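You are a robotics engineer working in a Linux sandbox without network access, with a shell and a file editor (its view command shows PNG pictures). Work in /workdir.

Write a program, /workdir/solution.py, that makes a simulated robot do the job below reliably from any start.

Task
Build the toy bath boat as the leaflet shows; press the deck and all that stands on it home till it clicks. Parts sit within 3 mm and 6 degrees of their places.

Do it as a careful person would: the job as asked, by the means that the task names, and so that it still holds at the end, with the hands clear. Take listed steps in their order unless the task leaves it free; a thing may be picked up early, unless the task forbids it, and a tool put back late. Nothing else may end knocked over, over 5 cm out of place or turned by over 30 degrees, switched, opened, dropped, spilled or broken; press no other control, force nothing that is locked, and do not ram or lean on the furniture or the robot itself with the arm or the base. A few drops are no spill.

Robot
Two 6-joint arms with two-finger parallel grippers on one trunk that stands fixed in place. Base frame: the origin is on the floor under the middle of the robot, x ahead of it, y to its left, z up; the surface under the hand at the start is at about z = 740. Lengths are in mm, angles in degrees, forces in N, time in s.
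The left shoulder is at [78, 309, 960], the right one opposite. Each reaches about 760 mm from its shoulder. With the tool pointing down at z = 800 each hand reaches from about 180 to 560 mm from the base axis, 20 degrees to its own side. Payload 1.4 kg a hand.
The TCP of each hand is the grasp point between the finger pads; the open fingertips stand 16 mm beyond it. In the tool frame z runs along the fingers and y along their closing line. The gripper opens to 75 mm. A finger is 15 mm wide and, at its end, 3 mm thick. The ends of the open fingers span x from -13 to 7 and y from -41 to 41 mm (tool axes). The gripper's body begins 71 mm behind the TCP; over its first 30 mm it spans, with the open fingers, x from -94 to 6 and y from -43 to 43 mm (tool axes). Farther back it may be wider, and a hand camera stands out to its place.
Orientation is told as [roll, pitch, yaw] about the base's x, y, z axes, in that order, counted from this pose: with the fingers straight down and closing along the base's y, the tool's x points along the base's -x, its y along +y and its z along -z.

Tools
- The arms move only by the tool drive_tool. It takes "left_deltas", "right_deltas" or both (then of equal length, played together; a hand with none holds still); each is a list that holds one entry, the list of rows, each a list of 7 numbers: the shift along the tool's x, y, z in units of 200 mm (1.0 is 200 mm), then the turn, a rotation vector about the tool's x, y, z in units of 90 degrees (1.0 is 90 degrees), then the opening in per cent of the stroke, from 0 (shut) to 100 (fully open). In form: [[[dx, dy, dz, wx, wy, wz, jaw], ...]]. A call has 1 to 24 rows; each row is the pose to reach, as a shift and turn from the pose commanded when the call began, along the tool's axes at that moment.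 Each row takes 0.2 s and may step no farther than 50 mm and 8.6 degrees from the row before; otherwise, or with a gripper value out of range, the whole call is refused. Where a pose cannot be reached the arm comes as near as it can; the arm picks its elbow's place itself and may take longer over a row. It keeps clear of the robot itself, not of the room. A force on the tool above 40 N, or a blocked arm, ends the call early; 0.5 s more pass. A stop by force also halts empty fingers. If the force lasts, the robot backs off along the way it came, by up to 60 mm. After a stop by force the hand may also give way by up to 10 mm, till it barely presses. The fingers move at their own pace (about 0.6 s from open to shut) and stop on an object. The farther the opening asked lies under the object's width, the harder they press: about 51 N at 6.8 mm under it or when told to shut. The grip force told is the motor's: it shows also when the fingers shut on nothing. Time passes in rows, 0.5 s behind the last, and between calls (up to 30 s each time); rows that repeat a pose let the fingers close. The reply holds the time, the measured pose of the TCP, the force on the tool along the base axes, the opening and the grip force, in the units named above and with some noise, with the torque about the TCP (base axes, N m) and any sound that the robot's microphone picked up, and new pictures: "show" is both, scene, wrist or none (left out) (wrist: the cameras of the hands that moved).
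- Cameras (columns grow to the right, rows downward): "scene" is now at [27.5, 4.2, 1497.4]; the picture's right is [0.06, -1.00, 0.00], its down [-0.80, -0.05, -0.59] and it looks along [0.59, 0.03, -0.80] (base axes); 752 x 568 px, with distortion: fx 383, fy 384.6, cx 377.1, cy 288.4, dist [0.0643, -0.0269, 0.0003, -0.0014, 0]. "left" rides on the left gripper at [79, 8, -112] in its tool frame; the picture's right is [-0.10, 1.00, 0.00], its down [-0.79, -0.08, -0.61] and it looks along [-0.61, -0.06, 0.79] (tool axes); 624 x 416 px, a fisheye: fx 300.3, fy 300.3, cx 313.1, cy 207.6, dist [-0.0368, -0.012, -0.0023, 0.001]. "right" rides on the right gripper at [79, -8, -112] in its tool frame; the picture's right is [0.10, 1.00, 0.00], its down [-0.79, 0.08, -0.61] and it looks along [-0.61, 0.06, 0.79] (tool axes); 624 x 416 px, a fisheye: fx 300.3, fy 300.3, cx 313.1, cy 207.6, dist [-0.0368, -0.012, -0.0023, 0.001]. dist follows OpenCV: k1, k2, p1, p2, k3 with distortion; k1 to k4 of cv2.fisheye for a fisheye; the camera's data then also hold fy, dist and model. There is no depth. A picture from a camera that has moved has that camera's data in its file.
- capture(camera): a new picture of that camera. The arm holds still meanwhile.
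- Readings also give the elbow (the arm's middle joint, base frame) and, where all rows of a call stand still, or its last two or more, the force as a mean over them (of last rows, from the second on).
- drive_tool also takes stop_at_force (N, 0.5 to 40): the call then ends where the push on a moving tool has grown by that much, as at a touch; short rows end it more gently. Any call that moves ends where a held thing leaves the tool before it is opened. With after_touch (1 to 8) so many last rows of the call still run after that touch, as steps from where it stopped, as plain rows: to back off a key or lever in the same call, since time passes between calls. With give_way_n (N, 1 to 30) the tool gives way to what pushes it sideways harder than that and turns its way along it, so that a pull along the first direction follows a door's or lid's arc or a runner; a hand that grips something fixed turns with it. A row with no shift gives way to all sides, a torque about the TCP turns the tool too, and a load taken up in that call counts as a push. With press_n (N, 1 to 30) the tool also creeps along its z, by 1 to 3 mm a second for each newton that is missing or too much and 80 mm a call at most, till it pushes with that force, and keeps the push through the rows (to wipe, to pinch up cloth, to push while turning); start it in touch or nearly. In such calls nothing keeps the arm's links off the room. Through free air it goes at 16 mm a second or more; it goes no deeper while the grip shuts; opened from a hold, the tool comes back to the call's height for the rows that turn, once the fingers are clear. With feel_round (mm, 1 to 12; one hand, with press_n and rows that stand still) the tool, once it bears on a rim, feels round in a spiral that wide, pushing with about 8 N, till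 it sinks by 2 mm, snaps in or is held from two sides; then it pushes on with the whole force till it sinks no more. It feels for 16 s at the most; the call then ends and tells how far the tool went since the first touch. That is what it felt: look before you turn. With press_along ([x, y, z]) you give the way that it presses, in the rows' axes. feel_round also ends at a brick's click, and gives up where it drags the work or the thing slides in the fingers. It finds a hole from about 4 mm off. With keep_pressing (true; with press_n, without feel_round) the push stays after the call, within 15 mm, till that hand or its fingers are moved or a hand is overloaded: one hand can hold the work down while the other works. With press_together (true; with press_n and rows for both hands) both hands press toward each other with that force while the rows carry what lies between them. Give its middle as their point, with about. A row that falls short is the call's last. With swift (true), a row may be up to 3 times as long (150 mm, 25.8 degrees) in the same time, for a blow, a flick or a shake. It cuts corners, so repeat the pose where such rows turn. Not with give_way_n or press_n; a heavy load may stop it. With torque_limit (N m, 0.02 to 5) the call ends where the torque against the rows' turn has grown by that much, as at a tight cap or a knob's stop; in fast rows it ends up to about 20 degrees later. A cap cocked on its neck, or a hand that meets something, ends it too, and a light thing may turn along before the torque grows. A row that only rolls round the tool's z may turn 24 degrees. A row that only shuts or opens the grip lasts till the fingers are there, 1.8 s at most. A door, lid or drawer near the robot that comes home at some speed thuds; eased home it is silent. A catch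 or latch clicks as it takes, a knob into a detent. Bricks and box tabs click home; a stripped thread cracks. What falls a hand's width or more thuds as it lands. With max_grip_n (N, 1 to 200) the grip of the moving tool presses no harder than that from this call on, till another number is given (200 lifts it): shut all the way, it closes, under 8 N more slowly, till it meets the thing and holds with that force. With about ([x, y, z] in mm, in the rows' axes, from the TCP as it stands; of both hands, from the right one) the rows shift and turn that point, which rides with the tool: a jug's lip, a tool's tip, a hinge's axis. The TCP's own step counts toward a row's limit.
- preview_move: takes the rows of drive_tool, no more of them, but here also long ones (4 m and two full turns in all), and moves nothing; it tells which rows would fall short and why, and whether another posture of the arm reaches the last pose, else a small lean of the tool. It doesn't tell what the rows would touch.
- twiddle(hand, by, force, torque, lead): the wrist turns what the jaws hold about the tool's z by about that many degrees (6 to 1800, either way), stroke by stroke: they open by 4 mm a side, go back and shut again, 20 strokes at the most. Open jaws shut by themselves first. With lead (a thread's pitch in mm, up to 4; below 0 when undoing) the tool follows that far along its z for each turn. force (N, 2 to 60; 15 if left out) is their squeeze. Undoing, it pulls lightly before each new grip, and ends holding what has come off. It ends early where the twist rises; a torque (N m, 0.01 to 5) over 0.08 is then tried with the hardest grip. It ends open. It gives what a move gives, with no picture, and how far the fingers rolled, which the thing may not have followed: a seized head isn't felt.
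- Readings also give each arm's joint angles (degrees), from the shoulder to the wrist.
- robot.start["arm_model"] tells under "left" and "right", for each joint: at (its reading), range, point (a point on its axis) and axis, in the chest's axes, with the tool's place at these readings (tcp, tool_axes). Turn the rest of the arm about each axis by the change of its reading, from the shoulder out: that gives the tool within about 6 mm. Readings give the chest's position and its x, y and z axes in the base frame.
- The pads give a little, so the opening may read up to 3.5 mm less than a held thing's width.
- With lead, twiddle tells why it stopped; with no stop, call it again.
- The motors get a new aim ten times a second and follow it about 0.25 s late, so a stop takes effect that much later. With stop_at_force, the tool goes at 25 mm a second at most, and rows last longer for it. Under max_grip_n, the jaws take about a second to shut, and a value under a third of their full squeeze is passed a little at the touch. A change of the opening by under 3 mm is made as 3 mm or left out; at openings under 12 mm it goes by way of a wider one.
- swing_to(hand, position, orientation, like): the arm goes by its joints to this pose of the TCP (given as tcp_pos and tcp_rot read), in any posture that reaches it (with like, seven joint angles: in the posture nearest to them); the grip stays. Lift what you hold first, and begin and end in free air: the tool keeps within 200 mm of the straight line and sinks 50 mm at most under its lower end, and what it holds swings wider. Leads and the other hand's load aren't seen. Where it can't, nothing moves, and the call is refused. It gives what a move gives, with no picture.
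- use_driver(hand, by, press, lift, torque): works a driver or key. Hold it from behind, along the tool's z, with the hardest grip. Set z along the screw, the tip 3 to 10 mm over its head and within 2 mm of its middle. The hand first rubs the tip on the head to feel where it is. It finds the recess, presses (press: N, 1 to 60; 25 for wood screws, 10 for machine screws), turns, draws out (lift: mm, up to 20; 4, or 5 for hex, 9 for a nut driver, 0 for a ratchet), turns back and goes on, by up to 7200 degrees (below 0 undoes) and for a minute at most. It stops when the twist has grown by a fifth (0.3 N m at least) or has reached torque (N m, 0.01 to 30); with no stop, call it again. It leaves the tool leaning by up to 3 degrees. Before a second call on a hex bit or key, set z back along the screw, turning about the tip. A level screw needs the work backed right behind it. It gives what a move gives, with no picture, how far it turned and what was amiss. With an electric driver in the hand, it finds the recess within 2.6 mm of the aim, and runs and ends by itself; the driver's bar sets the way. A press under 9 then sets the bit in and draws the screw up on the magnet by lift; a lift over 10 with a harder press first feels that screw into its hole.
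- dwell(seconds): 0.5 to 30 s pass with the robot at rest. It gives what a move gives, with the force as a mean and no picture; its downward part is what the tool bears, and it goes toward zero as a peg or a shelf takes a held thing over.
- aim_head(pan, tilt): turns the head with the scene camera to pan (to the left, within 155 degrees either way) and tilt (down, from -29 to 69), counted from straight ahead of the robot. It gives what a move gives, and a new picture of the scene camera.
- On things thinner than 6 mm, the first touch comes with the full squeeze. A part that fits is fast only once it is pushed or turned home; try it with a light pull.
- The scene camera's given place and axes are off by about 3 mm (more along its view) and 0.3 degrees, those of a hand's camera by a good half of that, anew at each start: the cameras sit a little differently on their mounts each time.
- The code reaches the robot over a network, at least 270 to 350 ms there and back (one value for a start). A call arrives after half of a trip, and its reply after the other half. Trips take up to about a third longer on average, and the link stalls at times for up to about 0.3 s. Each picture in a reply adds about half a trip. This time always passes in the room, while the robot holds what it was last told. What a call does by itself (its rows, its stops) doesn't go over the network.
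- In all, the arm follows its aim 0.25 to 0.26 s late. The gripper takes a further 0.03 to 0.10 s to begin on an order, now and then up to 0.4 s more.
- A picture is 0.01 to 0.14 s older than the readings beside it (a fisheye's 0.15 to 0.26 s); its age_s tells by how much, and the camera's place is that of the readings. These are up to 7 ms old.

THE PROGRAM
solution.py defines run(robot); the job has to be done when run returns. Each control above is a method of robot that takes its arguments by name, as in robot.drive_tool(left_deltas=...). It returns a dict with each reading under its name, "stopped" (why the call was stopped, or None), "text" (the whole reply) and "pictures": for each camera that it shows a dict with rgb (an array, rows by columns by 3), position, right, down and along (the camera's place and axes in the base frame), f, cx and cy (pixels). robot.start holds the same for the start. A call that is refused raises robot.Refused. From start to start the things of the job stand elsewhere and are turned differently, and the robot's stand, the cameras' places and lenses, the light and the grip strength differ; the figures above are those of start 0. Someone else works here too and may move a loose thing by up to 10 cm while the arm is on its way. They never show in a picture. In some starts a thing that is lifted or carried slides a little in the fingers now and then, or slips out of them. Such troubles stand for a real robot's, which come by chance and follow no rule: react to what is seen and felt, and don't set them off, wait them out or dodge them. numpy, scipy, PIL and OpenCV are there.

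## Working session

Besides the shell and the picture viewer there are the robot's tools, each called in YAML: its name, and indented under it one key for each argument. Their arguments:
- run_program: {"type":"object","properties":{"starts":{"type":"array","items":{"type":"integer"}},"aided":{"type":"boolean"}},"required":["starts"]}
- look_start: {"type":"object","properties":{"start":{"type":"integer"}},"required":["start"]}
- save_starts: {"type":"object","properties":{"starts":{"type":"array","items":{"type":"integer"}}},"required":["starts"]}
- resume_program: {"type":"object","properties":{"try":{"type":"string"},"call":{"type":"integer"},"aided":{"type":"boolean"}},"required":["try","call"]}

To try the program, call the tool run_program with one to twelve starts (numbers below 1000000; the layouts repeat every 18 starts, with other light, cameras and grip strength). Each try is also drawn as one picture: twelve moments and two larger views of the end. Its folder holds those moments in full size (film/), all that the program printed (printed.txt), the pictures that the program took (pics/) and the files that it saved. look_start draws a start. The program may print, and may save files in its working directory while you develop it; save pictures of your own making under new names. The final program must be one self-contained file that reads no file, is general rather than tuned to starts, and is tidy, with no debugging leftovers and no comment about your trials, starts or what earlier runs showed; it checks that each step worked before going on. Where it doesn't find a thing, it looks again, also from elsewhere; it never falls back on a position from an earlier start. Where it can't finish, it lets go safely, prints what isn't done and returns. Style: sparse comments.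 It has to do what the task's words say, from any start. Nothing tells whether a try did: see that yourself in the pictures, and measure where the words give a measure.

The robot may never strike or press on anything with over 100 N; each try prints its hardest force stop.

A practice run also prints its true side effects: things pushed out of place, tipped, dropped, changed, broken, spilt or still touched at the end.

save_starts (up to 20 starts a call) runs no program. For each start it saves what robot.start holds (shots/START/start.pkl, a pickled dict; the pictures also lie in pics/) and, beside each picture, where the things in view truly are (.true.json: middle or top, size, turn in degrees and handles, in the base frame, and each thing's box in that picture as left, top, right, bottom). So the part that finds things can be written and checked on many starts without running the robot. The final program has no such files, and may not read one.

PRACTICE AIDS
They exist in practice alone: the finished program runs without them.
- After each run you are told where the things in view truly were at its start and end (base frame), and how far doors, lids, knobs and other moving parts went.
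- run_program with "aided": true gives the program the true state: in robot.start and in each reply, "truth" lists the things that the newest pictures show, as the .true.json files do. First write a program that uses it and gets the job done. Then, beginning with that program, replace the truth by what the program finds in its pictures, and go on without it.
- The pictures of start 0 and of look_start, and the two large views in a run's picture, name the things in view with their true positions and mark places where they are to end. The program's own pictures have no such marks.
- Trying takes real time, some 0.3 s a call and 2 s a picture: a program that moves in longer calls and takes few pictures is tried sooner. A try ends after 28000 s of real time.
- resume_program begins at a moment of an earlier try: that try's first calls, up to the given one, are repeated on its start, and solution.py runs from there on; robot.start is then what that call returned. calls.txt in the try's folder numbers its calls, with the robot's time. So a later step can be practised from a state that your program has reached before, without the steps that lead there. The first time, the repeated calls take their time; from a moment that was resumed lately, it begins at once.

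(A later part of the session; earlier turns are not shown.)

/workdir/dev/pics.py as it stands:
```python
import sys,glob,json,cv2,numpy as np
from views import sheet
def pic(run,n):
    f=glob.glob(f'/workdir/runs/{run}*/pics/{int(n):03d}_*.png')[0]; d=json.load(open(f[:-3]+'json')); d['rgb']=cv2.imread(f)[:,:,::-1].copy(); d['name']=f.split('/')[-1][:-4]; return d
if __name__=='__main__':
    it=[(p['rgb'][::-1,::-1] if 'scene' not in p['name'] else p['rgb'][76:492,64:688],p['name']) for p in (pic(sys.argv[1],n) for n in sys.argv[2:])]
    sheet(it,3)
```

```bash
cd /workdir; cat src/j_job.py
```

```text
# ---------------------------------------------------------------- the job

SITES = [(334, y) for y in (0, 50, -50, 100, -100, 150, -150, 200, -200)]
BERTH = np.array([(x, y) for x in range(-115, 116, 10) for y in range(-45, 46, 15)], float)
# How freely a fitted part lies in its place.
PLAY = collections.defaultdict(lambda: spread(0.25, 0.25, 0.3, 0.3, 0.3, 0.5), {
    "ballast": spread(0.7, 0.7, 0.3, 0.3, 0.3, 2), "axle": spread(0.8, 1.5, 0.3, 0.3, 8, 1.5), "ring": spread(0.6, 0.6, 0.3, 0.5, 0.5, 1),
    "mast": spread(0.25, 0.25, 0.3, 0.5, 0.5, 0.5), "pennant": spread(0.25, 0.25, 0.3, 0.5, 0.5, 4)})
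# How far off its place a part is set in each try at fitting it.
TRIES = ((0, 0), (0, 0), (0, 1.2), (0, -1.2), (1.2, 0), (-1.2, 0))
# The heights over their places at which the paddle wheels pass the hull's rim, and the deck passes between them.
NARROWS = {"axle": 38.0, "deck": 16.0}
# By how many mm the arm seems lower than it is for each newton that it presses with.
GIVE = 0.15


class Job:
    def __init__(self, robot):
        self.rig = Rig(robot)
        self.planner = Planner(self.rig)
        self.scout = Scout(self.rig, self.planner)
        self.fitted, self.unclicked, self.site, self.shaken, self.balks = {}, {}, None, False, 0

    def seat(self, name):
        return self.fitted[STEPS[name].on].T @ pose(STEPS[name].place)

    def berth(self):
        """The strip of table that the boat and the fingers beside it need."""
        return apply(self.rig.hull.T if self.fitted else self.site, np.c_[BERTH, np.zeros(len(BERTH))])[:, :2]

    def prepare(self):
        """Finds the table's sides, the parts and, from how each hand's camera sees them, the errors of the arms."""
        rig = self.rig
        for arm in rig.arms:
            rig.calibrate_mount(arm)
        rig.note(rig.robot.aim_head(pan=0, tilt=56))
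        view = self.scout.overview()
        self.planner.sides = table_side(view, 1), table_side(view, -1)
        for arm in rig.arms:
            rig.look(arm)
            rig.travel(arm, pose((330, 250 * arm.side, 930), TOOL_DOWN))
            rig.look(arm)

    def sight(self, arm, part):
        """Checks that a part is where expected; each alarm about it lowers what it takes to believe so."""
        self.rig.look(arm)
        if self.rig.belied(part, SEEN / (1 + part.alarms / 3)):
            part.alarms += 1
            if part.state == "loose":
                part.frame.loosen(on_table(8, 4))
            raise Setback(f"the {part.kind} is not where it was")

    def approach(self, arm, T, tolerance, **how):
        if self.rig.settle(arm, T, tolerance, **how) > 9 or self.rig.leaning:
            raise Setback(f"something is in the {arm.name} hand's way")

    def pick(self, part, move):
        rig, arm, g = self.rig, move.arm, move.grasp
        grazing = g.pad in CORNERS

        def tool(height):
            return shifted(part.T @ g.T, UP * height)

        arm.jaw = max(move.opening, 50)
        rig.travel(arm, tool(HOVER))
        part.frame.loosen(on_table(1.0, 1.5))
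        self.sight(arm, part)
        arm.jaw = move.opening
        rig.glide(arm, tool(18))
        self.approach(arm, tool(18), 1.5, tries=2)
        part.frame.loosen(on_table(0.7, 1.0))
        self.sight(arm, part)
        part.fumbled.append(tool(0))
        rig.glide(arm, tool(4 if grazing else 1.5), 6)
        self.approach(arm, tool(3 if grazing else 0), 0.8, height=0.8)
        if grazing:
            rig.lower(arm, tool(-1.5))
        before = part.T
        rig.set_jaws(arm, 0.0, GENTLE if grazing else FIRM)
        if not -3.6 < arm.width - g.hold.width < 2:
            # Steel shows too faintly to tell the ballast's side from its top, but the jaws tell.
            if part.kind == "ballast" and abs(arm.width - np.ptp(part.shape.extremes[:, 2])) < 1.5:
                part.lay(resting(part.shape, part.T[:3, :3] @ rot("x", 90), part.middle), 4, 3)
                part.felt = True
            rig.set_jaws(arm, move.opening)
            raise Setback(f"the jaws did not take the {part.kind} as planned")
        part.fumbled.clear()
        inside, round_hold = inv(g.T), g.hold.axis is None
        A, play = lever(inside[:3, 3] - g.pad), spread(2, 0.3, 2, 0.7, 2.5, 0.7)
        play[3:, 3:] += np.outer(inside[:3, 2], inside[:3, 2]) * np.radians(8 * round_hold) ** 2
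        part.frame.reset(inside, A @ play @ A.T, arm.hand)
        part.state, part.grasp, part.origin, arm.load = "held", g, apply(before, part.shape.middle), part
        rig.belief.tie(part.frame, before, spread(2.5, 2.5, 0.3, 0.6, 0.6, 3 if round_hold else 6))
        rig.match(rig.view(arm))
        rig.lift(arm)

    def put(self, part, move, wary=True):
        rig, arm = self.rig, move.arm

        def tool(height):
            return shifted(move.goal, UP * height) @ inv(part.frame.T)

        rig.travel(arm, tool(25))
        rig.look(arm)
        rig.glide(arm, tool(4), 6)
        rig.settle(arm, tool(2.5), 1.5, part.shape.radius, tries=4)
        rig.lower(arm, tool(-2))
        if wary and (arm.hand.T - tool(0))[2, 3] > 5:
            raise Setback(f"something is in the way under the {part.kind}")
        self.let_go(arm, move.release)

    def let_go(self, arm, opening):
        rig, part = self.rig, arm.load
        rig.set_jaws(arm, opening)
        arm.load = None
        part.lay(resting(part.shape, part.shape.toppled(part.T[:3, :3]), part.middle), 1.5, 3)
        rig.lift(arm)
        rig.look(arm)

    def carry(self, part, move):
        self.pick(part, move)
        self.put(part, move)

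    def drag(self, part, pull):
        rig, arm, touch = self.rig, pull.arm, inv(part.T) @ pull.T
        arm.jaw = OPEN
        rig.travel(arm, shifted(pull.T, UP * HOVER))
        self.sight(arm, part)
        rig.glide(arm, shifted(part.T @ touch, UP * 8), 6)
        rig.settle(arm, shifted(part.T @ touch, UP * 5), 1.5, 60, tries=4)
        rig.lower(arm, shifted(part.T @ touch, -UP * 3))
        start, lead = arm.hand.T, np.r_[0, 0, arm.aim[2, 3] - arm.reading[2, 3] - 3]
        rig.drive(arm, [shifted(arm.as_read(step), lead) for step in [start] + between(start, shifted(start, pull.stroke), 3, 5)])
        rig.lift(arm)
        part.state, part.fallen = "lost", part.fallen or pull.risky
        self.scout.overview()
        if part.state == "lost":
            raise Setback(f"the {part.kind} is out of sight")

    def stage(self, part, seat):
        """Brings a part a step nearer to standing upright within easy reach."""
        planner, berth = self.planner, self.berth()
        part.tried.append(part.T)
        move = planner.staging(part, seat, berth)
        if move:
            return self.carry(part, move)
        inward = min(((arm.foot - part.middle)[:2] for arm in self.rig.arms), key=np.linalg.norm)
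        pull = np.linalg.norm(inward) > 480 and planner.pull(part)
        if pull and not pull.risky:
            return self.drag(part, pull)
        lane = part.middle[:2] + np.linspace((0, 0), unit(inward) * max(0, np.linalg.norm(inward) - 480), 20)
        gaps = {other: distance_from(lane, other) - part.shape.radius for other in planner.others(part)
                if other.state == "loose" and len(other.tried) < 2 and other not in (self.rig.board, *self.fitted.values())}
        for other in sorted((other for other in gaps if gaps[other] < 100), key=gaps.get)[:3]:
            self.scout.inspect(other)
            move = planner.staging(other, seat, np.r_[berth, part.middle[:2] + BERTH, lane])
            if move:
                other.tried.append(other.T)
                return self.carry(other, move)
        if pull:
            return self.drag(part, pull)
        raise Setback(f"there is no way to take the {part.kind}")

    def moor(self):
        """Sets the hull down where both arms can work on it, bow toward the robot."""
        rig = self.rig
        self.scout.inspect(self.scout.find("ballast")[0])
        hull = self.scout.find("hull")[0]
        for site in SITES:
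            self.site = pose((*site, TABLE), rot("z", 180))
            if rig.board.state == "lost" or distance_from(self.berth(), rig.board) > 45:
                break
        for part in self.planner.others(hull):
            for _ in range(3):
                if part is not rig.board and part.state == "loose" and distance_from(self.berth(), part) < 20:
                    self.scout.inspect(part)
                    self.stage(part, self.site @ pose((0, 0, 60)))
        for _ in range(8):
            self.scout.inspect(hull)
            if hull.upright and np.linalg.norm(apply(hull.T - self.site, hull.shape.extremes), axis=1).max() < 15:
                self.fitted["hull"] = hull
                return
            move = self.planner.transfer(hull, self.site[None], np.zeros(1))
            if move and hull.origin is None:
                move = cheaper(move, self.planner.staging(hull, self.site, self.berth()[:0]))
            if move:
                self.carry(hull, move)
            else:
                self.stage(hull, self.site)
        raise Setback("the hull does not get to its place")

    def push_home(self, arm, step, height):
        """Presses harder and harder, until a click at the most; tells whether the part went down."""
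        rig, snaps, lowest = self.rig, self.rig.snaps, np.inf
        with contextlib.suppress(Setback):
            rig.lower(arm, shifted(arm.hand.T, -UP * (max(height(), 0) + 1.5)))
            for force in (6, 12, 18, 24, 30, 35) if step.clicks else (4, 8):
                lowest = min(lowest, height() + GIVE * abs(arm.force[2]))
                if rig.snaps > snaps or lowest > (step.entry + 4 if force <= 12 else max(5.0, step.entry - 2.5)):
                    break
                rig.press(arm, force)
        down = height() + GIVE * abs(arm.force[2]) < 2.5
        with contextlib.suppress(Setback):
            rig.press(arm, 1.0)
        return down or rig.snaps > snaps

    def regrip(self, arm, seat, opening):
        """Lets a part right itself in its seat, and takes it higher up, where the fingertips bear on nothing."""
        rig, part = self.rig, arm.load
        there = pose(part.T[:3, 3], seat[:3, :3])
        rig.set_jaws(arm, opening)
        rig.regain(arm)
        with contextlib.suppress(Setback):
            rig.settle(arm, shifted(there @ part.grasp.T, UP * 2.5), 0.8, height=0.8)
        rig.set_jaws(arm, 0.0)
        part.frame.reset(inv(arm.hand.T) @ there, spread(1.5, 0.3, 1.5, 0.7, 2, 0.7), arm.hand)

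    def withdraw(self, arm, height, clear):
        """Draws a part that has not gone home out again, and tells whether it came; a boat that comes along is set back."""
        rig, low = self.rig, arm.reading
        if height() > 3.5:
            rig.lift(arm, clear - height())
            return True
        with contextlib.suppress(Setback):
            rig.lift(arm, clear - height())
            x, P = rig.belief.x.copy(), rig.belief.P.copy()
            rig.look(arm)
            if not rig.belied(rig.hull) and height() > clear / 2:
                return True
            rig.belief.x, rig.belief.P = x, P
            rig.drive(arm, [low], 6)
        return False

    def fit(self, name, part, move):
        rig, arm, step = self.rig, move.arm, STEPS[name]
        alike = inv(self.seat(name)) @ move.goal

        def tool(height, x=0.0, y=0.0):
            return self.seat(name) @ pose((x, y, height)) @ alike @ inv(part.frame.T)

        def height():
            return (inv(self.seat(name)) @ part.T)[2, 3]

        def unclicked():
            return step.clicks and rig.snaps - rig.pops <= catches

        def goes_home():
            for last in (False, False, True):
                if not self.push_home(arm, step, height):
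                    return False
                if unclicked() and not last:
                    self.regrip(arm, self.seat(name) @ alike, move.release)
                if not unclicked():
                    return True
            return False

        # The deck hides the hull from the hand that carries it, except from the side.
        asides, top = (55, -55) if name == "deck" else (0,), NARROWS.get(name, step.entry)
        rig.travel(arm, tool(top + 24, 0, asides[0]))
        catches = rig.snaps - rig.pops
        for x, y in TRIES:
            rig.hull.frame.loosen(on_table(1.0, 0.7))
            for aside in asides:
                rig.glide(arm, tool(top + 24, 0, aside))
                self.sight(arm, rig.hull)
            rig.glide(arm, tool(top + 20))
            rig.glide(arm, tool(top + 5), 6)
            rig.settle(arm, tool(top + 4), 1.0, tries=3)
            self.sight(arm, part)
            if name in NARROWS:
                wheels = self.fitted["axle"].frame.T[1, 3] if name == "deck" else 0.0
                rig.settle(arm, tool(top + 2.5, 0, wheels + y), 0.7, 45)
                rig.lower(arm, tool(step.entry + 3.5, 0, wheels / 2 + y))
                self.sight(arm, part)
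            if height() < step.entry + 6 or name not in NARROWS:
                rig.settle(arm, tool(step.entry + 2.5, x, y), 0.5, max(25, part.shape.radius / 2), 1.0, 10)
                if goes_home():
                    break
            if not self.withdraw(arm, height, top + 24):
                break
        else:
            raise Setback(f"the {name} does not go home")
        rig.set_jaws(arm, move.release)
        arm.load = None
        self.unclicked[name] = unclicked()
        part.frame.reset(pose(step.place), PLAY[part.kind], self.fitted[step.on].frame)
        part.state, self.fitted[name] = "fitted", part
        rig.hull.frame.loosen(on_table(1.5, 1.0))
        rig.lift(arm)
        rig.look(arm)
        if self.scout.misses(part):
            self.fitted.pop(name).lose()
            raise Setback(f"the {name} has not stayed in its place")

    def add(self, name):
        """Takes a step of the leaflet."""
        if name in self.fitted:
            return
        parts = self.scout.find(STEPS[name].kind)
        if self.rig.hull.state == "lost":
            self.scout.find("hull")
        part = min(parts, key=lambda part: np.linalg.norm(part.middle - self.rig.hull.middle))
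        for _ in range(8):
            self.scout.inspect(part)
            move = part.upright and self.planner.fitting(part, self.seat(name))
            if move:
                self.pick(part, move)
                return self.fit(name, part, move)
            self.stage(part, self.seat(name))
        raise Setback(f"the {name} does not come to stand within reach")

    def free_hands(self):
        """Sets down what a hand still holds, at the third try right where it is, and takes both hands off the work."""
        rig = self.rig
        for arm in rig.arms:
            part = arm.load
            if part:
                rig.set_jaws(arm, 0.0)
            if part and arm.width < 1.5:
                part.lose()
                arm.load = None
            if not arm.parked:
                rig.lift(arm, 25)
            self.balks += bool(arm.load)
            if arm.load and self.balks > 2:
                with contextlib.suppress(Setback):
                    rig.lower(arm, shifted(resting(part.shape, part.T[:3, :3], part.middle) @ inv(part.frame.T), -UP * 2))
                self.let_go(arm, arm.width + 12)
            elif arm.load:
                R = part.shape.toppled(part.T[:3, :3])
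                _, release, goal = self.planner.put_down(arm, part, part.grasp, *self.planner.places(part, R, self.berth()))
                if not release:
                    release, goal = part.grasp.hold.width + 7, resting(part.shape, R, part.origin)
                self.put(part, Move(arm, part.grasp, release, release, goal), wary=False)
            rig.park(arm)
        self.balks = 0

    def attempt(self, action, *arguments):
        """Tries a few times; after any trouble the hands are freed first."""
        for _ in range(10):
            try:
                if self.shaken:
                    self.free_hands()
                self.shaken = False
                action(*arguments)
                return True
            except Exception as trouble:
                print(f"{type(trouble).__name__}: {trouble}")
                self.shaken = True
        return False


def run(robot):
    job = Job(robot)
    if job.attempt(job.prepare) and job.attempt(job.moor):
        for name in STEPS:
            if not job.attempt(job.add, name):
                break
    job.attempt(job.free_hands)
    undone = [name for name in STEPS if name not in job.fitted or job.unclicked[name]]
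    print("Not home: " + ", ".join(undone) if undone else "The boat is built.")
```

```bash
cd /workdir/dev; python pics.py 061_start520 940 942 947 954 959 964 1025 1027 1032; sed -n 895,980p ../runs/061_start520/calls.txt | cut -c1-200; cat views.py
```

```text
895 1378.4 s drive_tool
896 1379.8 s drive_tool
897 1380.2 s capture
898 1382.5 s drive_tool
899 1388.3 s drive_tool
900 1389.6 s drive_tool
901 1390.6 s drive_tool
902 1390.9 s capture
903 1392.7 s drive_tool
904 1394.2 s drive_tool
905 1395.3 s drive_tool
906 1395.7 s capture
907 1397.4 s drive_tool
908 1398.4 s drive_tool
909 1399.5 s drive_tool
910 1400.6 s drive_tool
911 1401.6 s drive_tool
912 1402.8 s drive_tool
913 1403.9 s drive_tool
914 1404.9 s drive_tool
915 1406.0 s drive_tool
916 1407.1 s drive_tool
917 1408.1 s drive_tool
918 1409.2 s drive_tool
919 1410.3 s drive_tool
920 1411.4 s drive_tool
921 1412.5 s drive_tool
922 1413.5 s drive_tool
923 1414.7 s drive_tool
924 1415.7 s drive_tool
925 1416.8 s drive_tool
926 1418.3 s drive_tool
927 1420.2 s drive_tool
928 1422.0 s drive_tool
929 1423.9 s drive_tool
930 1425.7 s drive_tool
931 1427.4 s drive_tool
932 1431.8 s drive_tool
933 1433.4 s drive_tool
934 1434.5 s drive_tool
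935 1435.6 s drive_tool
936 1436.7 s drive_tool
937 1437.7 s drive_tool
938 1439.5 s drive_tool
939 1440.6 s drive_tool
940 1441.7 s drive_tool
941 1442.7 s drive_tool
942 1443.8 s drive_tool
943 1444.9 s drive_tool
944 1446.3 s drive_tool
945 1448.2 s drive_tool
946 1450.1 s drive_tool
947 1452.0 s drive_tool
948 1453.8 s drive_tool
949 1455.4 s drive_tool
950 1459.5 s drive_tool
951 1461.1 s drive_tool
952 1462.2 s drive_tool
953 1463.5 s drive_tool
954 1465.1 s drive_tool
955 1466.2 s drive_tool
956 1467.2 s drive_tool
957 1468.3 s drive_tool
958 1469.9 s drive_tool
959 1471.9 s drive_tool
960 1474.1 s drive_tool
961 1475.7 s drive_tool
962 1477.3 s drive_tool
963 1479.0 s drive_tool
964 1483.1 s drive_tool
965 1485.5 s drive_tool
966 1485.9 s capture
967 1487.8 s drive_tool
968 1488.2 s capture
969 1490.0 s drive_tool
970 1491.7 s drive_tool
971 1492.7 s drive_tool
972 1493.9 s drive_tool
973 1494.2 s capture
974 1496.3 s drive_tool
975 1498.0 s drive_tool
976 1504.0 s drive_tool
977 1505.8 s drive_tool
978 1506.2 s capture
979 1511.3 s drive_tool
980 1511.7 s capture
from kin import *
from PIL import Image, ImageDraw
def shots(run):
    out=[]
    for i,(tag,r,cmd) in enumerate(pickle.load(open(f'/workdir/runs/{run}/log.pkl','rb'))):
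        for c,p in r.get('pictures',{}).items():
            out.append(dict(i=i,tag=tag,cam=c,pic=p,r=r,run=run))
    return out
def sheet(items,cols,out='/tmp/a.png'):
    w=max(i.shape[1] for i,_ in items); h=max(i.shape[0] for i,_ in items)
    M=Image.new('RGB',(w*min(cols,len(items)),h*((len(items)+cols-1)//cols)))
    for k,(im,t) in enumerate(items):
        im=Image.fromarray(np.ascontiguousarray(im)); ImageDraw.Draw(im).text((2,2),t,fill=(255,255,0)); M.paste(im,(w*(k%cols),h*(k//cols)))
    M.save(out)
def crop(rgb,uv,half,sc):
    hx,hy=(half,half) if np.isscalar(half) else half
    A=np.array([[-1/sc,0,uv[0]+hx],[0,-1/sc,uv[1]+hy]])
    return cv2.warpAffine(rgb,A,(int(2*hx*sc),int(2*hy*sc)),flags=cv2.INTER_CUBIC|cv2.WARP_INVERSE_MAP)
def find(s,name,col=None):
    c=Cam(s['pic']); best=None
    for t in s['r'].get('truth',[]):
        if t['name']==name:
            uv=c.proj(t['centre']); d=np.linalg.norm(uv-[312,120])
            if best is None or d<best[0]: best=(d,uv,t)
    return best
```

View /tmp/a.png

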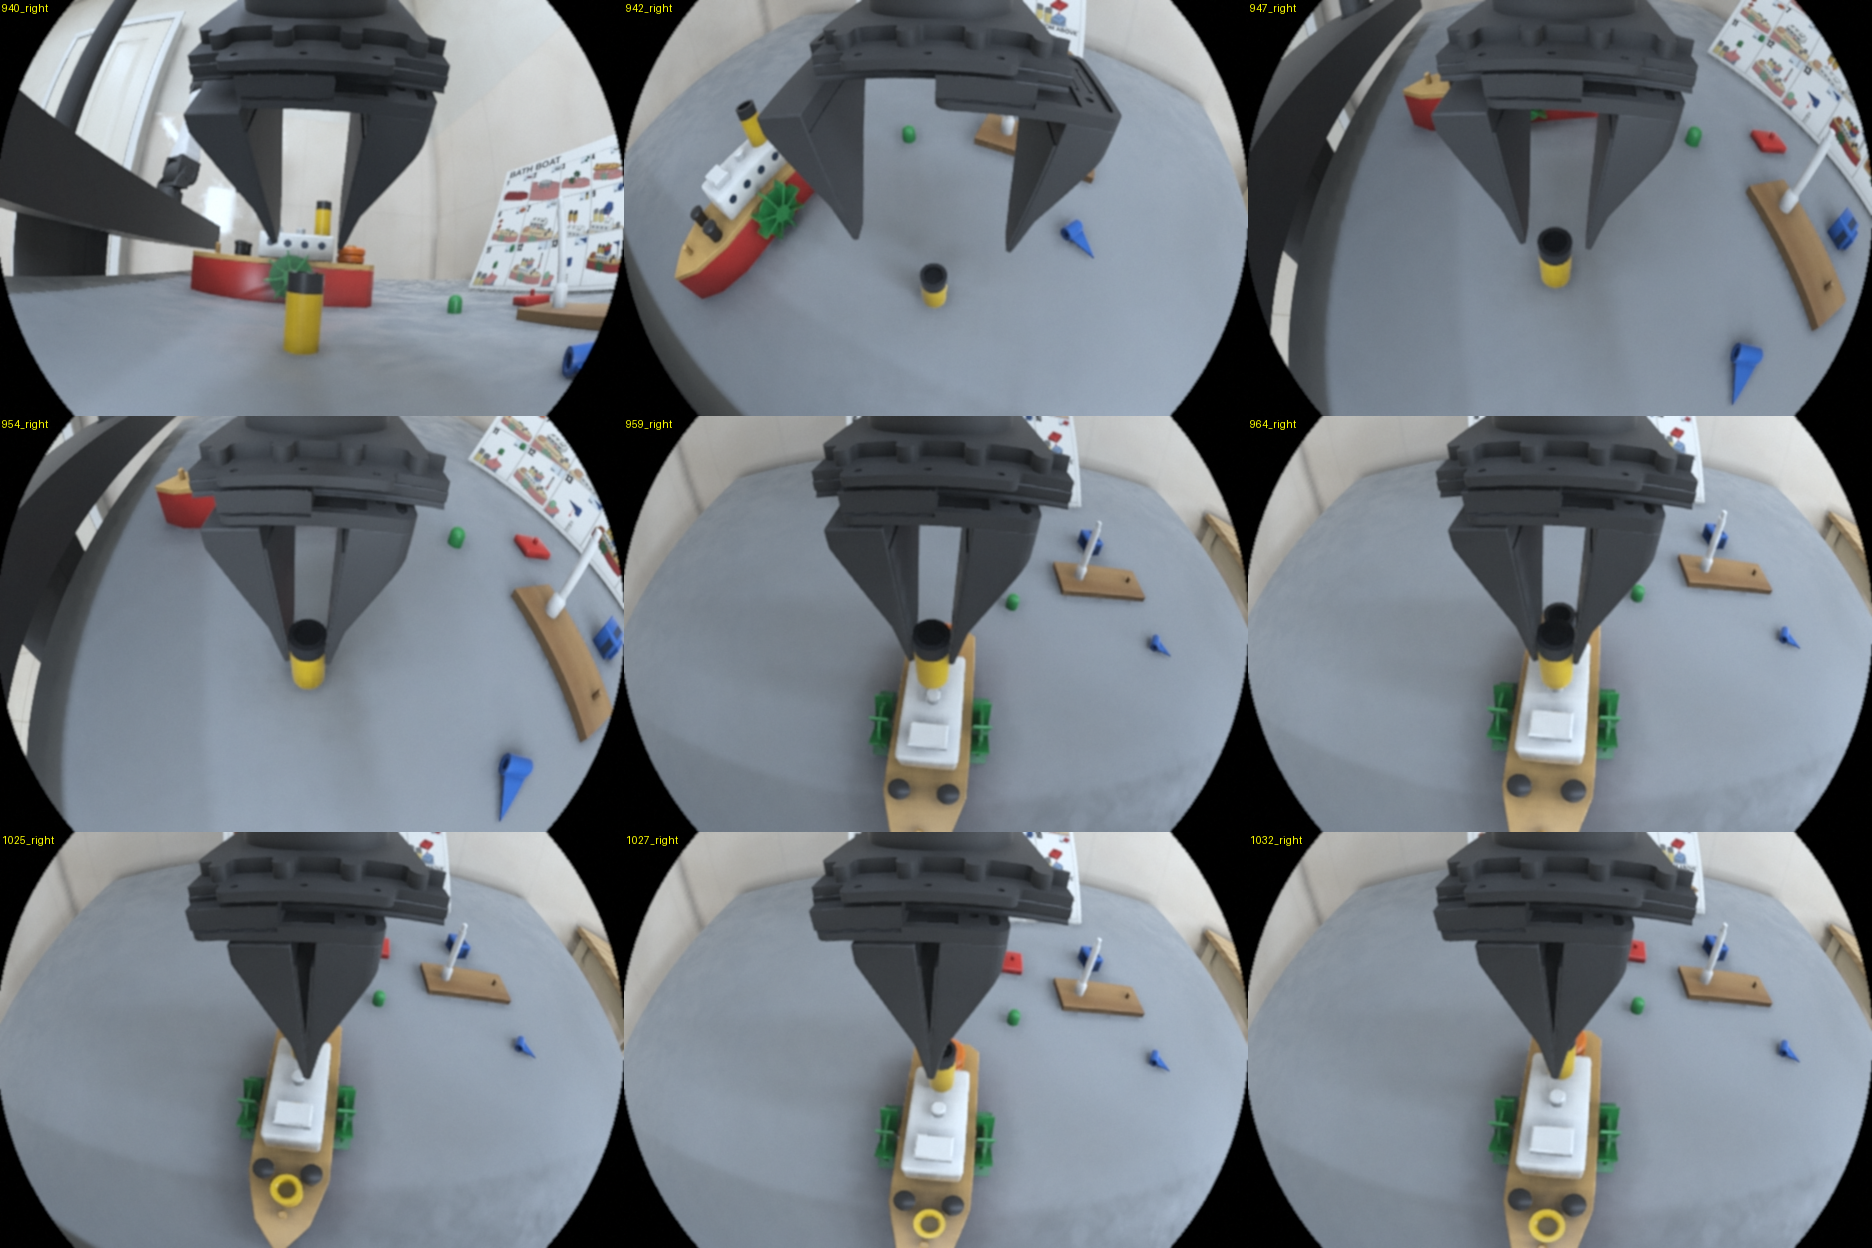

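```bash
cd /workdir; cat dev/exp14.py; cat build.py; ls dev/exp*; cat dev/exp10.py | head -60
```

```text
def run(robot):
    spy=Spy(robot); spy.start=dict(robot.start,pictures={c:robot.capture(camera=c)['pictures'][c] for c in HANDS})
    job=Job(spy); rig=job.rig; t=robot.start['time_s']
    run,n,sides=('54',530,(640,630)) if t<1500 else ('60',1334,(592,690)) if t<2500 else ('87',1419,(690,587))
    name=spy_load(job,f'/workdir/runs/055_start{run}/state/{n}.pkl'); rig.note(robot.start)
    for arm in rig.arms: arm.aim=arm.reading; arm.adrift=True; rig.regain(arm)
    job.planner.sides=sides; rig.hull.frame.loosen(on_table(4,2))
    job.attempt(job.add,name)
    job.attempt(job.free_hands); print(list(job.fitted))
import glob,sys
s=''.join(open(f).read() for f in sorted(glob.glob('/workdir/src/[a-z]_*.py')))
for a in sys.argv[1:]: s+='\n\n'+(open(f'/workdir/dev/{a}.py').read() if '=' not in a else a)
open('/workdir/solution.py','w').write(s); compile(s,'s','exec'); print(len(s.split('\n')),'lines')
dev/exp1.py
dev/exp10.py
dev/exp11.py
dev/exp12.py
dev/exp13.py
dev/exp14.py
dev/exp2.py
dev/exp3.py
dev/exp4.py
dev/exp5.py
dev/exp6.py
dev/exp9.py
def run(robot):
    t=Tap(robot); job=Job(t); rig=job.rig; arm=rig.arms[1]; arm.jaw=0.0
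    part=[p for p in rig.parts if p.kind=='beacon'][0]; g=fitting_grasps('beacon')[0]
    part.grasp=g; part.state='held'; arm.load=part; part.frame.reset(inv(g.T),spread(1,1,1,1,1,1),arm.hand); z0=part.T[2,3]
    tell(robot,'start'); print(arm.reading[:3,3])
    job.regrip(arm,26); tell(robot,'regripped'); print(arm.reading[:3,3],arm.width,inv(part.frame.T)[:3,3],g.T[:3,3])
    print('down',job.push_home(arm,STEPS['beacon'],lambda:part.T[2,3]-z0+.5,35),rig.snaps,rig.pops); tell(robot,'pressed')
    rig.set_jaws(arm,26); rig.lift(arm); tell(robot,'end'); print(rig.snaps,rig.pops)
```

```bash
cd /workdir; wc -l src/*; cat src/f_*.py | head -420
```

```text
   160 src/a_geometry.py
   216 src/b_shapes.py
   308 src/c_vision.py
   150 src/d_arm.py
   160 src/e_parts.py
   220 src/f_find.py
   246 src/g_rig.py
   255 src/h_plan.py
   127 src/i_scout.py
   363 src/j_job.py
  2205 total


# ---------------------------------------------------------------- finding parts

Sighting = collections.namedtuple("Sighting", "score T")
FOUND = 0.3
NARROWEST, TABLE_FRONT = 290.0, 185.0
OPPONENTS = np.array([[1, -1, 0] / np.sqrt(2), [1, 1, -2] / np.sqrt(6)], np.float32).T


def hue_and_saturation(rgb):
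    c = rgb @ OPPONENTS
    return np.degrees(np.arctan2(c[..., 1], c[..., 0])), np.linalg.norm(c, axis=-1) / (rgb.mean(-1) + 0.1)


def likeness(relative, close):
    """For each paint, on faces that look up and on those that don't, how much each pixel is like it, from -1 to 1."""
    hue, saturation = hue_and_saturation(relative)
    light, grey = relative.mean(-1), ramp(saturation, 0.3, 0.16)
    bright, dark = grey * ramp(light, 1.03, 1.2), ramp(light, 0.8, 0.52)
    maps = {}
    for paint, colour in COLOURS.items():
        own_hue, own_saturation = hue_and_saturation(np.array(colour))
        maps[paint] = [ramp(saturation / (own_saturation + 1e-6), 0.15, 0.6) * ramp(np.abs(wrap(hue - own_hue)), 24, 12)] * 2
    maps["table"] = [grey * ramp(light, 0.4, 0.55) * ramp(light, 1.3, 1.15)] * 2
    maps["white"] = [bright, (bright + grey * ramp(light, 0.5, 0.7)) / 2]
    # From close by, the top of steel may mirror the dark hand.
    maps["steel"] = [0.65 * grey * (1.0 if close else ramp(light, 0.75, 0.95)), grey * ramp(light, 0.95, 0.75) * ramp(light, 0.3, 0.45)]
    maps["black"], maps["glass"] = [grey * dark] * 2, [0.5 + dark / 2] * 2
    return [(2 * m - 1).astype(np.float32) for paint in PAINTS for m in maps[paint]]


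def grid(centre, stride, half):
    steps = np.arange(-half, half + 1) * stride
    return (np.stack(np.meshgrid(steps, steps), -1) + centre).astype(np.float32)


def sample(image, uv):
    return cv2.remap(image.astype(np.float32), uv, None, cv2.INTER_LINEAR)


def beside(template, stride):
    """How many pixels each cell of a template lies outside its shape."""
    return cv2.distanceTransform((template < 0).astype(np.uint8), cv2.DIST_L2, 3) * stride


def table_side(view, side):
    """How far the table reaches to one side: up to the first step in colour that runs all along it."""
    ys = np.arange(NARROWEST, 700.0, 5.0)
    X = np.stack(np.broadcast_arrays(np.arange(280.0, 760.0, 8.0)[:, None], side * ys, TABLE), -1)
    colours = np.log(sample(view.image, view.project(X).astype(np.float32)) + 0.02)
    steps = np.percentile(np.linalg.norm(colours[:, 4:] - colours[:, :-4], axis=2), 20, axis=0)
    return ys[2:-2][steps > 0.08].min(initial=ys[-1])


class Finder:
    """Finds a part in what the known ones leave unexplained of a picture: first by its colours, then by its edges."""

    def __init__(self, view, known, kind, shape):
        self.view, self.known, self.kind, self.shape = copy.copy(view), known, kind, shape
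        self.view.frame = Frame(view.frame.world())
        # The edge of the robot's dark stand looks too much like a dull part.
        self.front = TABLE_FRONT + 25 * (kind in ("ballast", "bollard"))
        uv = np.stack(np.meshgrid(np.arange(0, view.size[0], 2), np.arange(0, view.size[1], 2)), -1).reshape(-1, 2) + 0.5
        X = view.on_level(uv, TABLE)
        depth, paint, _ = view.cast(known, uv)
        self.table = self._mask((X[:, 0] > self.front - 5) & (np.hypot(X[:, 0] - 60, np.abs(X[:, 1]) - 300) < 830) & (np.abs(X[:, 1]) < 760), 0)
        self.free = ~self._mask(np.isfinite(view.cast(view.blockers, uv)[0]) | ~view.shows(uv), 4)
        self.relative = view.image / self._bare_table(self.free & self.table & ~self._mask(np.isfinite(depth), 2))
        maps = likeness(self.relative, view.lens.fisheye)
        for k in np.unique(paint[np.isfinite(depth)]):
            explained = (np.maximum(maps[2 * k], maps[2 * k + 1]) > -0.7) | (self.relative.mean(-1) < 0.3)
            self.free &= ~(self._mask(paint == k, 2 if view.lens.fisheye else 1) & explained)
        self.maps = [m * self.free for m in maps]

    def _mask(self, cells, grow):
        mask = cv2.resize(cells.reshape(self.view.size[1] // 2, -1).astype(np.uint8), tuple(self.view.size), interpolation=cv2.INTER_NEAREST)
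        return cv2.dilate(mask, np.ones((2 * grow + 1,) * 2, np.uint8)) > 0

    def _bare_table(self, clear):
        """The picture as it would be with nothing on the table: its light, shade and tint."""
        image, clear = self.view.image[::4, ::4], clear[::4, ::4]
        bare = np.ones_like(image)
        for blur, tolerance in ((25, 0.45), (14, 0.25), (8, 0.14)):
            relative = image / bare
            weight = (clear & (np.abs(relative.mean(-1) - 1) < tolerance) & (hue_and_saturation(relative)[1] < 0.13)).astype(np.float32)
            total = cv2.GaussianBlur(image * weight[..., None], (0, 0), blur) + 0.02 * bare
            bare = total / (cv2.GaussianBlur(weight, (0, 0), blur)[..., None] + 0.02)
        return cv2.resize(bare, tuple(self.view.size))

    def _scale(self, X):
        return self.view.lens.f[0] / np.linalg.norm(X - self.view.frame.base[:3, 3]) * (1 if self.view.lens.fisheye else 1.1)

    def _render(self, T, rays):
        """Which of the maps each ray should agree with (-1 beside the shape), and the surface's normal."""
        eye = inv(T) @ self.view.frame.base
        depth, paint, normal = self.shape.cast(eye[:3, 3], rays.reshape(-1, 3) @ eye[:3, :3].T)
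        normal = normal @ T[:3, :3].T
        return np.where(np.isfinite(depth), 2 * paint + (normal[:, 2] < 0.6), -1).reshape(rays.shape[:2]), normal.reshape(rays.shape)

    def _patch(self, T, cells):
        """A grid of pixels round the shape, and its step."""
        middle = apply(T, self.shape.middle)
        radius = self.shape.radius * self._scale(middle)
        stride = max(radius / cells, 0.6)
        return grid(self.view.project(middle), stride, int((1.3 * radius + 6) / stride)), stride

    def _sharp_spots(self):
        """Where the bare table is broken by edges too sharp for shadows."""
        light = cv2.GaussianBlur(self.relative.mean(-1), (0, 0), 0.8)
        slope = np.hypot(cv2.Sobel(light, -1, 1, 0), cv2.Sobel(light, -1, 0, 1)) / 8 / cv2.GaussianBlur(light, (0, 0), 6)
        marks = (slope > 0.04) & (cv2.erode(self.free.astype(np.uint8), np.ones((7, 7), np.uint8)) > 0)
        marks = cv2.morphologyEx(marks.astype(np.uint8), cv2.MORPH_CLOSE, np.ones((9, 9) if self.view.lens.fisheye else (3, 3), np.uint8))
        return cv2.morphologyEx(marks, cv2.MORPH_OPEN, np.ones((3, 3), np.uint8)) > 0

    def seeds(self):
        """The middles of the patches that have the part's main colour and about its size; black ones may run into a shadow."""
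        paint, seeds = self.shape.paints[np.argmax(self.shape.balls[:, 3] * (self.shape.paints != STEEL))], []
        for level in (0.1, 0.95) if paint == BLACK else (0.1,):
            marks = (self._sharp_spots() if paint == STEEL else self.maps[2 * paint] > level) & self.table
            _, _, stats, centres = cv2.connectedComponentsWithStats(marks.astype(np.uint8))
            for (_, _, width, height, area), centre in zip(stats[1:], centres[1:]):
                scale = self._scale(self.view.on_level(centre, TABLE + 10))
                share, span = area / scale ** 2 / self.shape.area, np.hypot(width, height) / scale / (2.4 * self.shape.radius)
                if 0.07 < share < 3.5 and area > 5 and all(np.linalg.norm(centre - other) > 4 * scale for _, other in seeds):
                    seeds.append((abs(np.log(share / (1.1 if paint == STEEL else 0.7))) + 1.5 * max(0.0, np.log(span)), centre))
        return [centre for _, centre in sorted(seeds, key=lambda seed: seed[0])[:16]]

    def slide(self, turns, centre, cells, play):
        """For each way of lying, the place near a pixel where the shape covers most of its colours; the best first."""
        shape, view = self.shape, self.view
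        radius = shape.radius * self._scale(view.on_level(centre, TABLE + 10))
        stride = max(radius / cells, 0.8)
        half, play = int(1.3 * radius / stride) + 1, int(play * radius / stride) + 2
        rays, window = view.lens.rays(grid(centre, stride, half)), grid(centre, stride, half + play)
        maps = functools.lru_cache(None)(lambda k: sample(cv2.blur(self.maps[k], (int(stride) // 2 * 2 + 1,) * 2), window))
        results = []
        for R in turns:
            level = apply(resting(shape, R, np.zeros(2)), shape.middle)[2]
            template = self._render(resting(shape, R, view.on_level(centre, level)), rays)[0]
            total = sum(cv2.matchTemplate(maps(k), (template == k).astype(np.float32), cv2.TM_CCORR) for k in np.unique(template) if k >= 0)
            if np.ndim(total):
                v, u = np.unravel_index(total.argmax(), total.shape)
                results.append(Sighting(total.max(), resting(shape, R, view.on_level(centre + (np.array([u, v]) - play) * stride, level))))
        return sorted(results, key=lambda sighting: -sighting.score)

    def refine(self, T, reach=0):
        """Fits the edges from a rough pose, and rates the result by them, by its colours and by the bare table round it."""
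        probe = Part(self.kind, Belief())
        probe.shape, belief = self.shape, probe.frame.belief
        probe.lay(T, 4 + reach / 2, 8)
        outline, prior = Outline(self.view, probe, self.known), belief.x.copy()
        if reach and len(outline.points) >= 4:
            belief.slide([(outline, outline.search(reach, 1.0)[0])], prior)
        outline = belief.fit([(self.view, probe)], self.known, (4, 2.5, 2) if self.view.lens.fisheye else (2, 1.5), prior)[0][0]
        uv, stride = self._patch(probe.T, 35)
        template, free = self._render(probe.T, self.view.lens.rays(uv))[0], sample(self.free, uv) > 0.9
        inside, distance = (template >= 0) & free, beside(template, stride)
        rim = (distance > 1.5) & (distance < 3.5 + stride + self._scale(probe.middle)) & free
        shadow = self.kind == "ballast" and any(clearance(self.shape, probe.T, other.shape, other.T, 0) < -2 for other in self.known)
        if inside.sum() <= 0.3 * (template >= 0).sum() or shadow or probe.middle[0] < self.front:
            return Sighting(0.0, probe.T)
        fill = sum(sample(self.maps[k], uv)[inside & (template == k)].sum() for k in np.unique(template[inside])) / inside.sum()
        bare = sample(self.maps[0], uv)[rim].sum() / (rim.sum() + 1e-6)
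        return Sighting(outline.support(0.7) * ramp(fill, -0.5, 0.5) * (0.25 + 0.75 * ramp(bare, -0.4, 0.8)), probe.T)

    def on_peg(self, T):
        """Rates a mast on a peg of the board; where its thin shaft hardly shows, its pale foot on the wood does."""
        foot = self.view.project(apply(T, [[(0, 0, z) for z in range(4, 14, 3)]])).astype(np.float32)
        colour = sample(self.relative, foot).mean((0, 1))
        before_wood = (self.view.cast(self.view.blockers + self.known, foot[0])[1] == WOOD).all()
        pale = before_wood * ramp(hue_and_saturation(colour)[1], 0.32, 0.18) * ramp(colour.mean(), 0.5, 0.65)
        return max(self.refine(T, 6), Sighting(1.2 * FOUND * pale, T), key=lambda sighting: sighting.score)

    def identify(self, centre, ways):
        """The poses that the part may have near a pixel."""
        symmetry, turns = KINDS[self.kind].symmetry, []
        for R in ways:
            period = 360 if abs(R[2, 2]) < 0.99 else 360 // symmetry if symmetry else 1
            turns += [rot("z", a) @ R for a in range(0, period, 10)]
        rough, chosen = self.slide(turns, centre, 13, 0.9), []
        for score, T in rough:
            if len(chosen) < 5 and score > 0.75 * rough[0].score and all(apart(self.kind, T, other) > 25 for other in chosen):
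                chosen.append(T)
        for spins in ((-8, -4, 0, 4, 8), (-2, -1, 0, 1, 2)):
            closer = [self.slide([rot("z", a) @ T[:3, :3] for a in spins], self.view.project(apply(T, self.shape.middle)), 28, 0.2) for T in chosen]
            chosen = [found[0].T for found in closer if found]
        return [self.refine(T) for T in chosen] + (self.by_edges(centre, turns) if self.kind == "ballast" else [])

    def by_edges(self, centre, turns):
        """Steel has hardly a colour of its own; its edges tell better how it lies."""
        spot = self.view.on_level(centre, TABLE + 10)
        scale, guesses = self._scale(spot), [resting(self.shape, R, spot) for R in turns]
        guesses.sort(key=lambda T: -Outline(self.view, Body(self.shape, Frame(T)), self.known).search(14 * scale, max(1, round(scale)))[1])
        return [self.refine(T, 14 * scale) for T in guesses[:4]]

    def decide(self, sightings, expected=None):
        """The best of rival poses; one that is turned as expected gives way only to a clearly better one."""
        best = max(sightings, key=lambda sighting: sighting.score, default=Sighting(0.0, None))
        rivals = [best] + [s for s in sightings if s.score > 0.7 * best.score and apart(self.kind, s.T, best.T) > 25
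                           and np.linalg.norm(apply(s.T - best.T, self.shape.middle)) < self.shape.radius / 2]
        if len(rivals) < 2:
            return best
        favour = [0.7 if expected is not None and apart(self.kind, rival.T, expected) < 25 else 1.0 for rival in rivals]
        return rivals[np.argmin(self.misfits(rivals) * favour)]

    def misfits(self, rivals):
        """How badly each pose explains the pixels where the poses differ, under the light that suits it best."""
        uv, stride = self._patch(rivals[0].T, 70)
        rays, seen = self.view.lens.rays(uv), sample(self.relative, uv)
        drawn = [self._render(rival.T, rays) for rival in rivals]
        near = (np.min([beside(template, stride) for template, _ in drawn], 0) < 5) & (sample(self.free, uv) > 0.9)
        plain, models = np.dstack([np.ones(near.shape), (uv - uv.mean((0, 1))) / np.ptp(uv[..., 0])]), []
        for template, normal in drawn:
            terms = [(template // 2 == paint)[..., None] * np.dstack([plain, normal, normal[..., 2] ** 2]) for paint in np.unique(self.shape.paints)]
            terms.append((template < 0)[..., None] * np.dstack([plain, np.exp(-beside(template, stride) / 4)]))
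            terms = cv2.GaussianBlur(np.dstack(terms).astype(np.float32), (0, 0), 1.1 / stride)[near]
            models.append(terms @ np.linalg.solve(terms.T @ terms + 0.05 * np.eye(terms.shape[1]), terms.T @ seen[near]))
        weight = np.var(models, 0).sum(1)
        return np.array([((model - seen[near]) ** 2).sum(1) @ weight / rival.score for model, rival in zip(models, rivals)])
```

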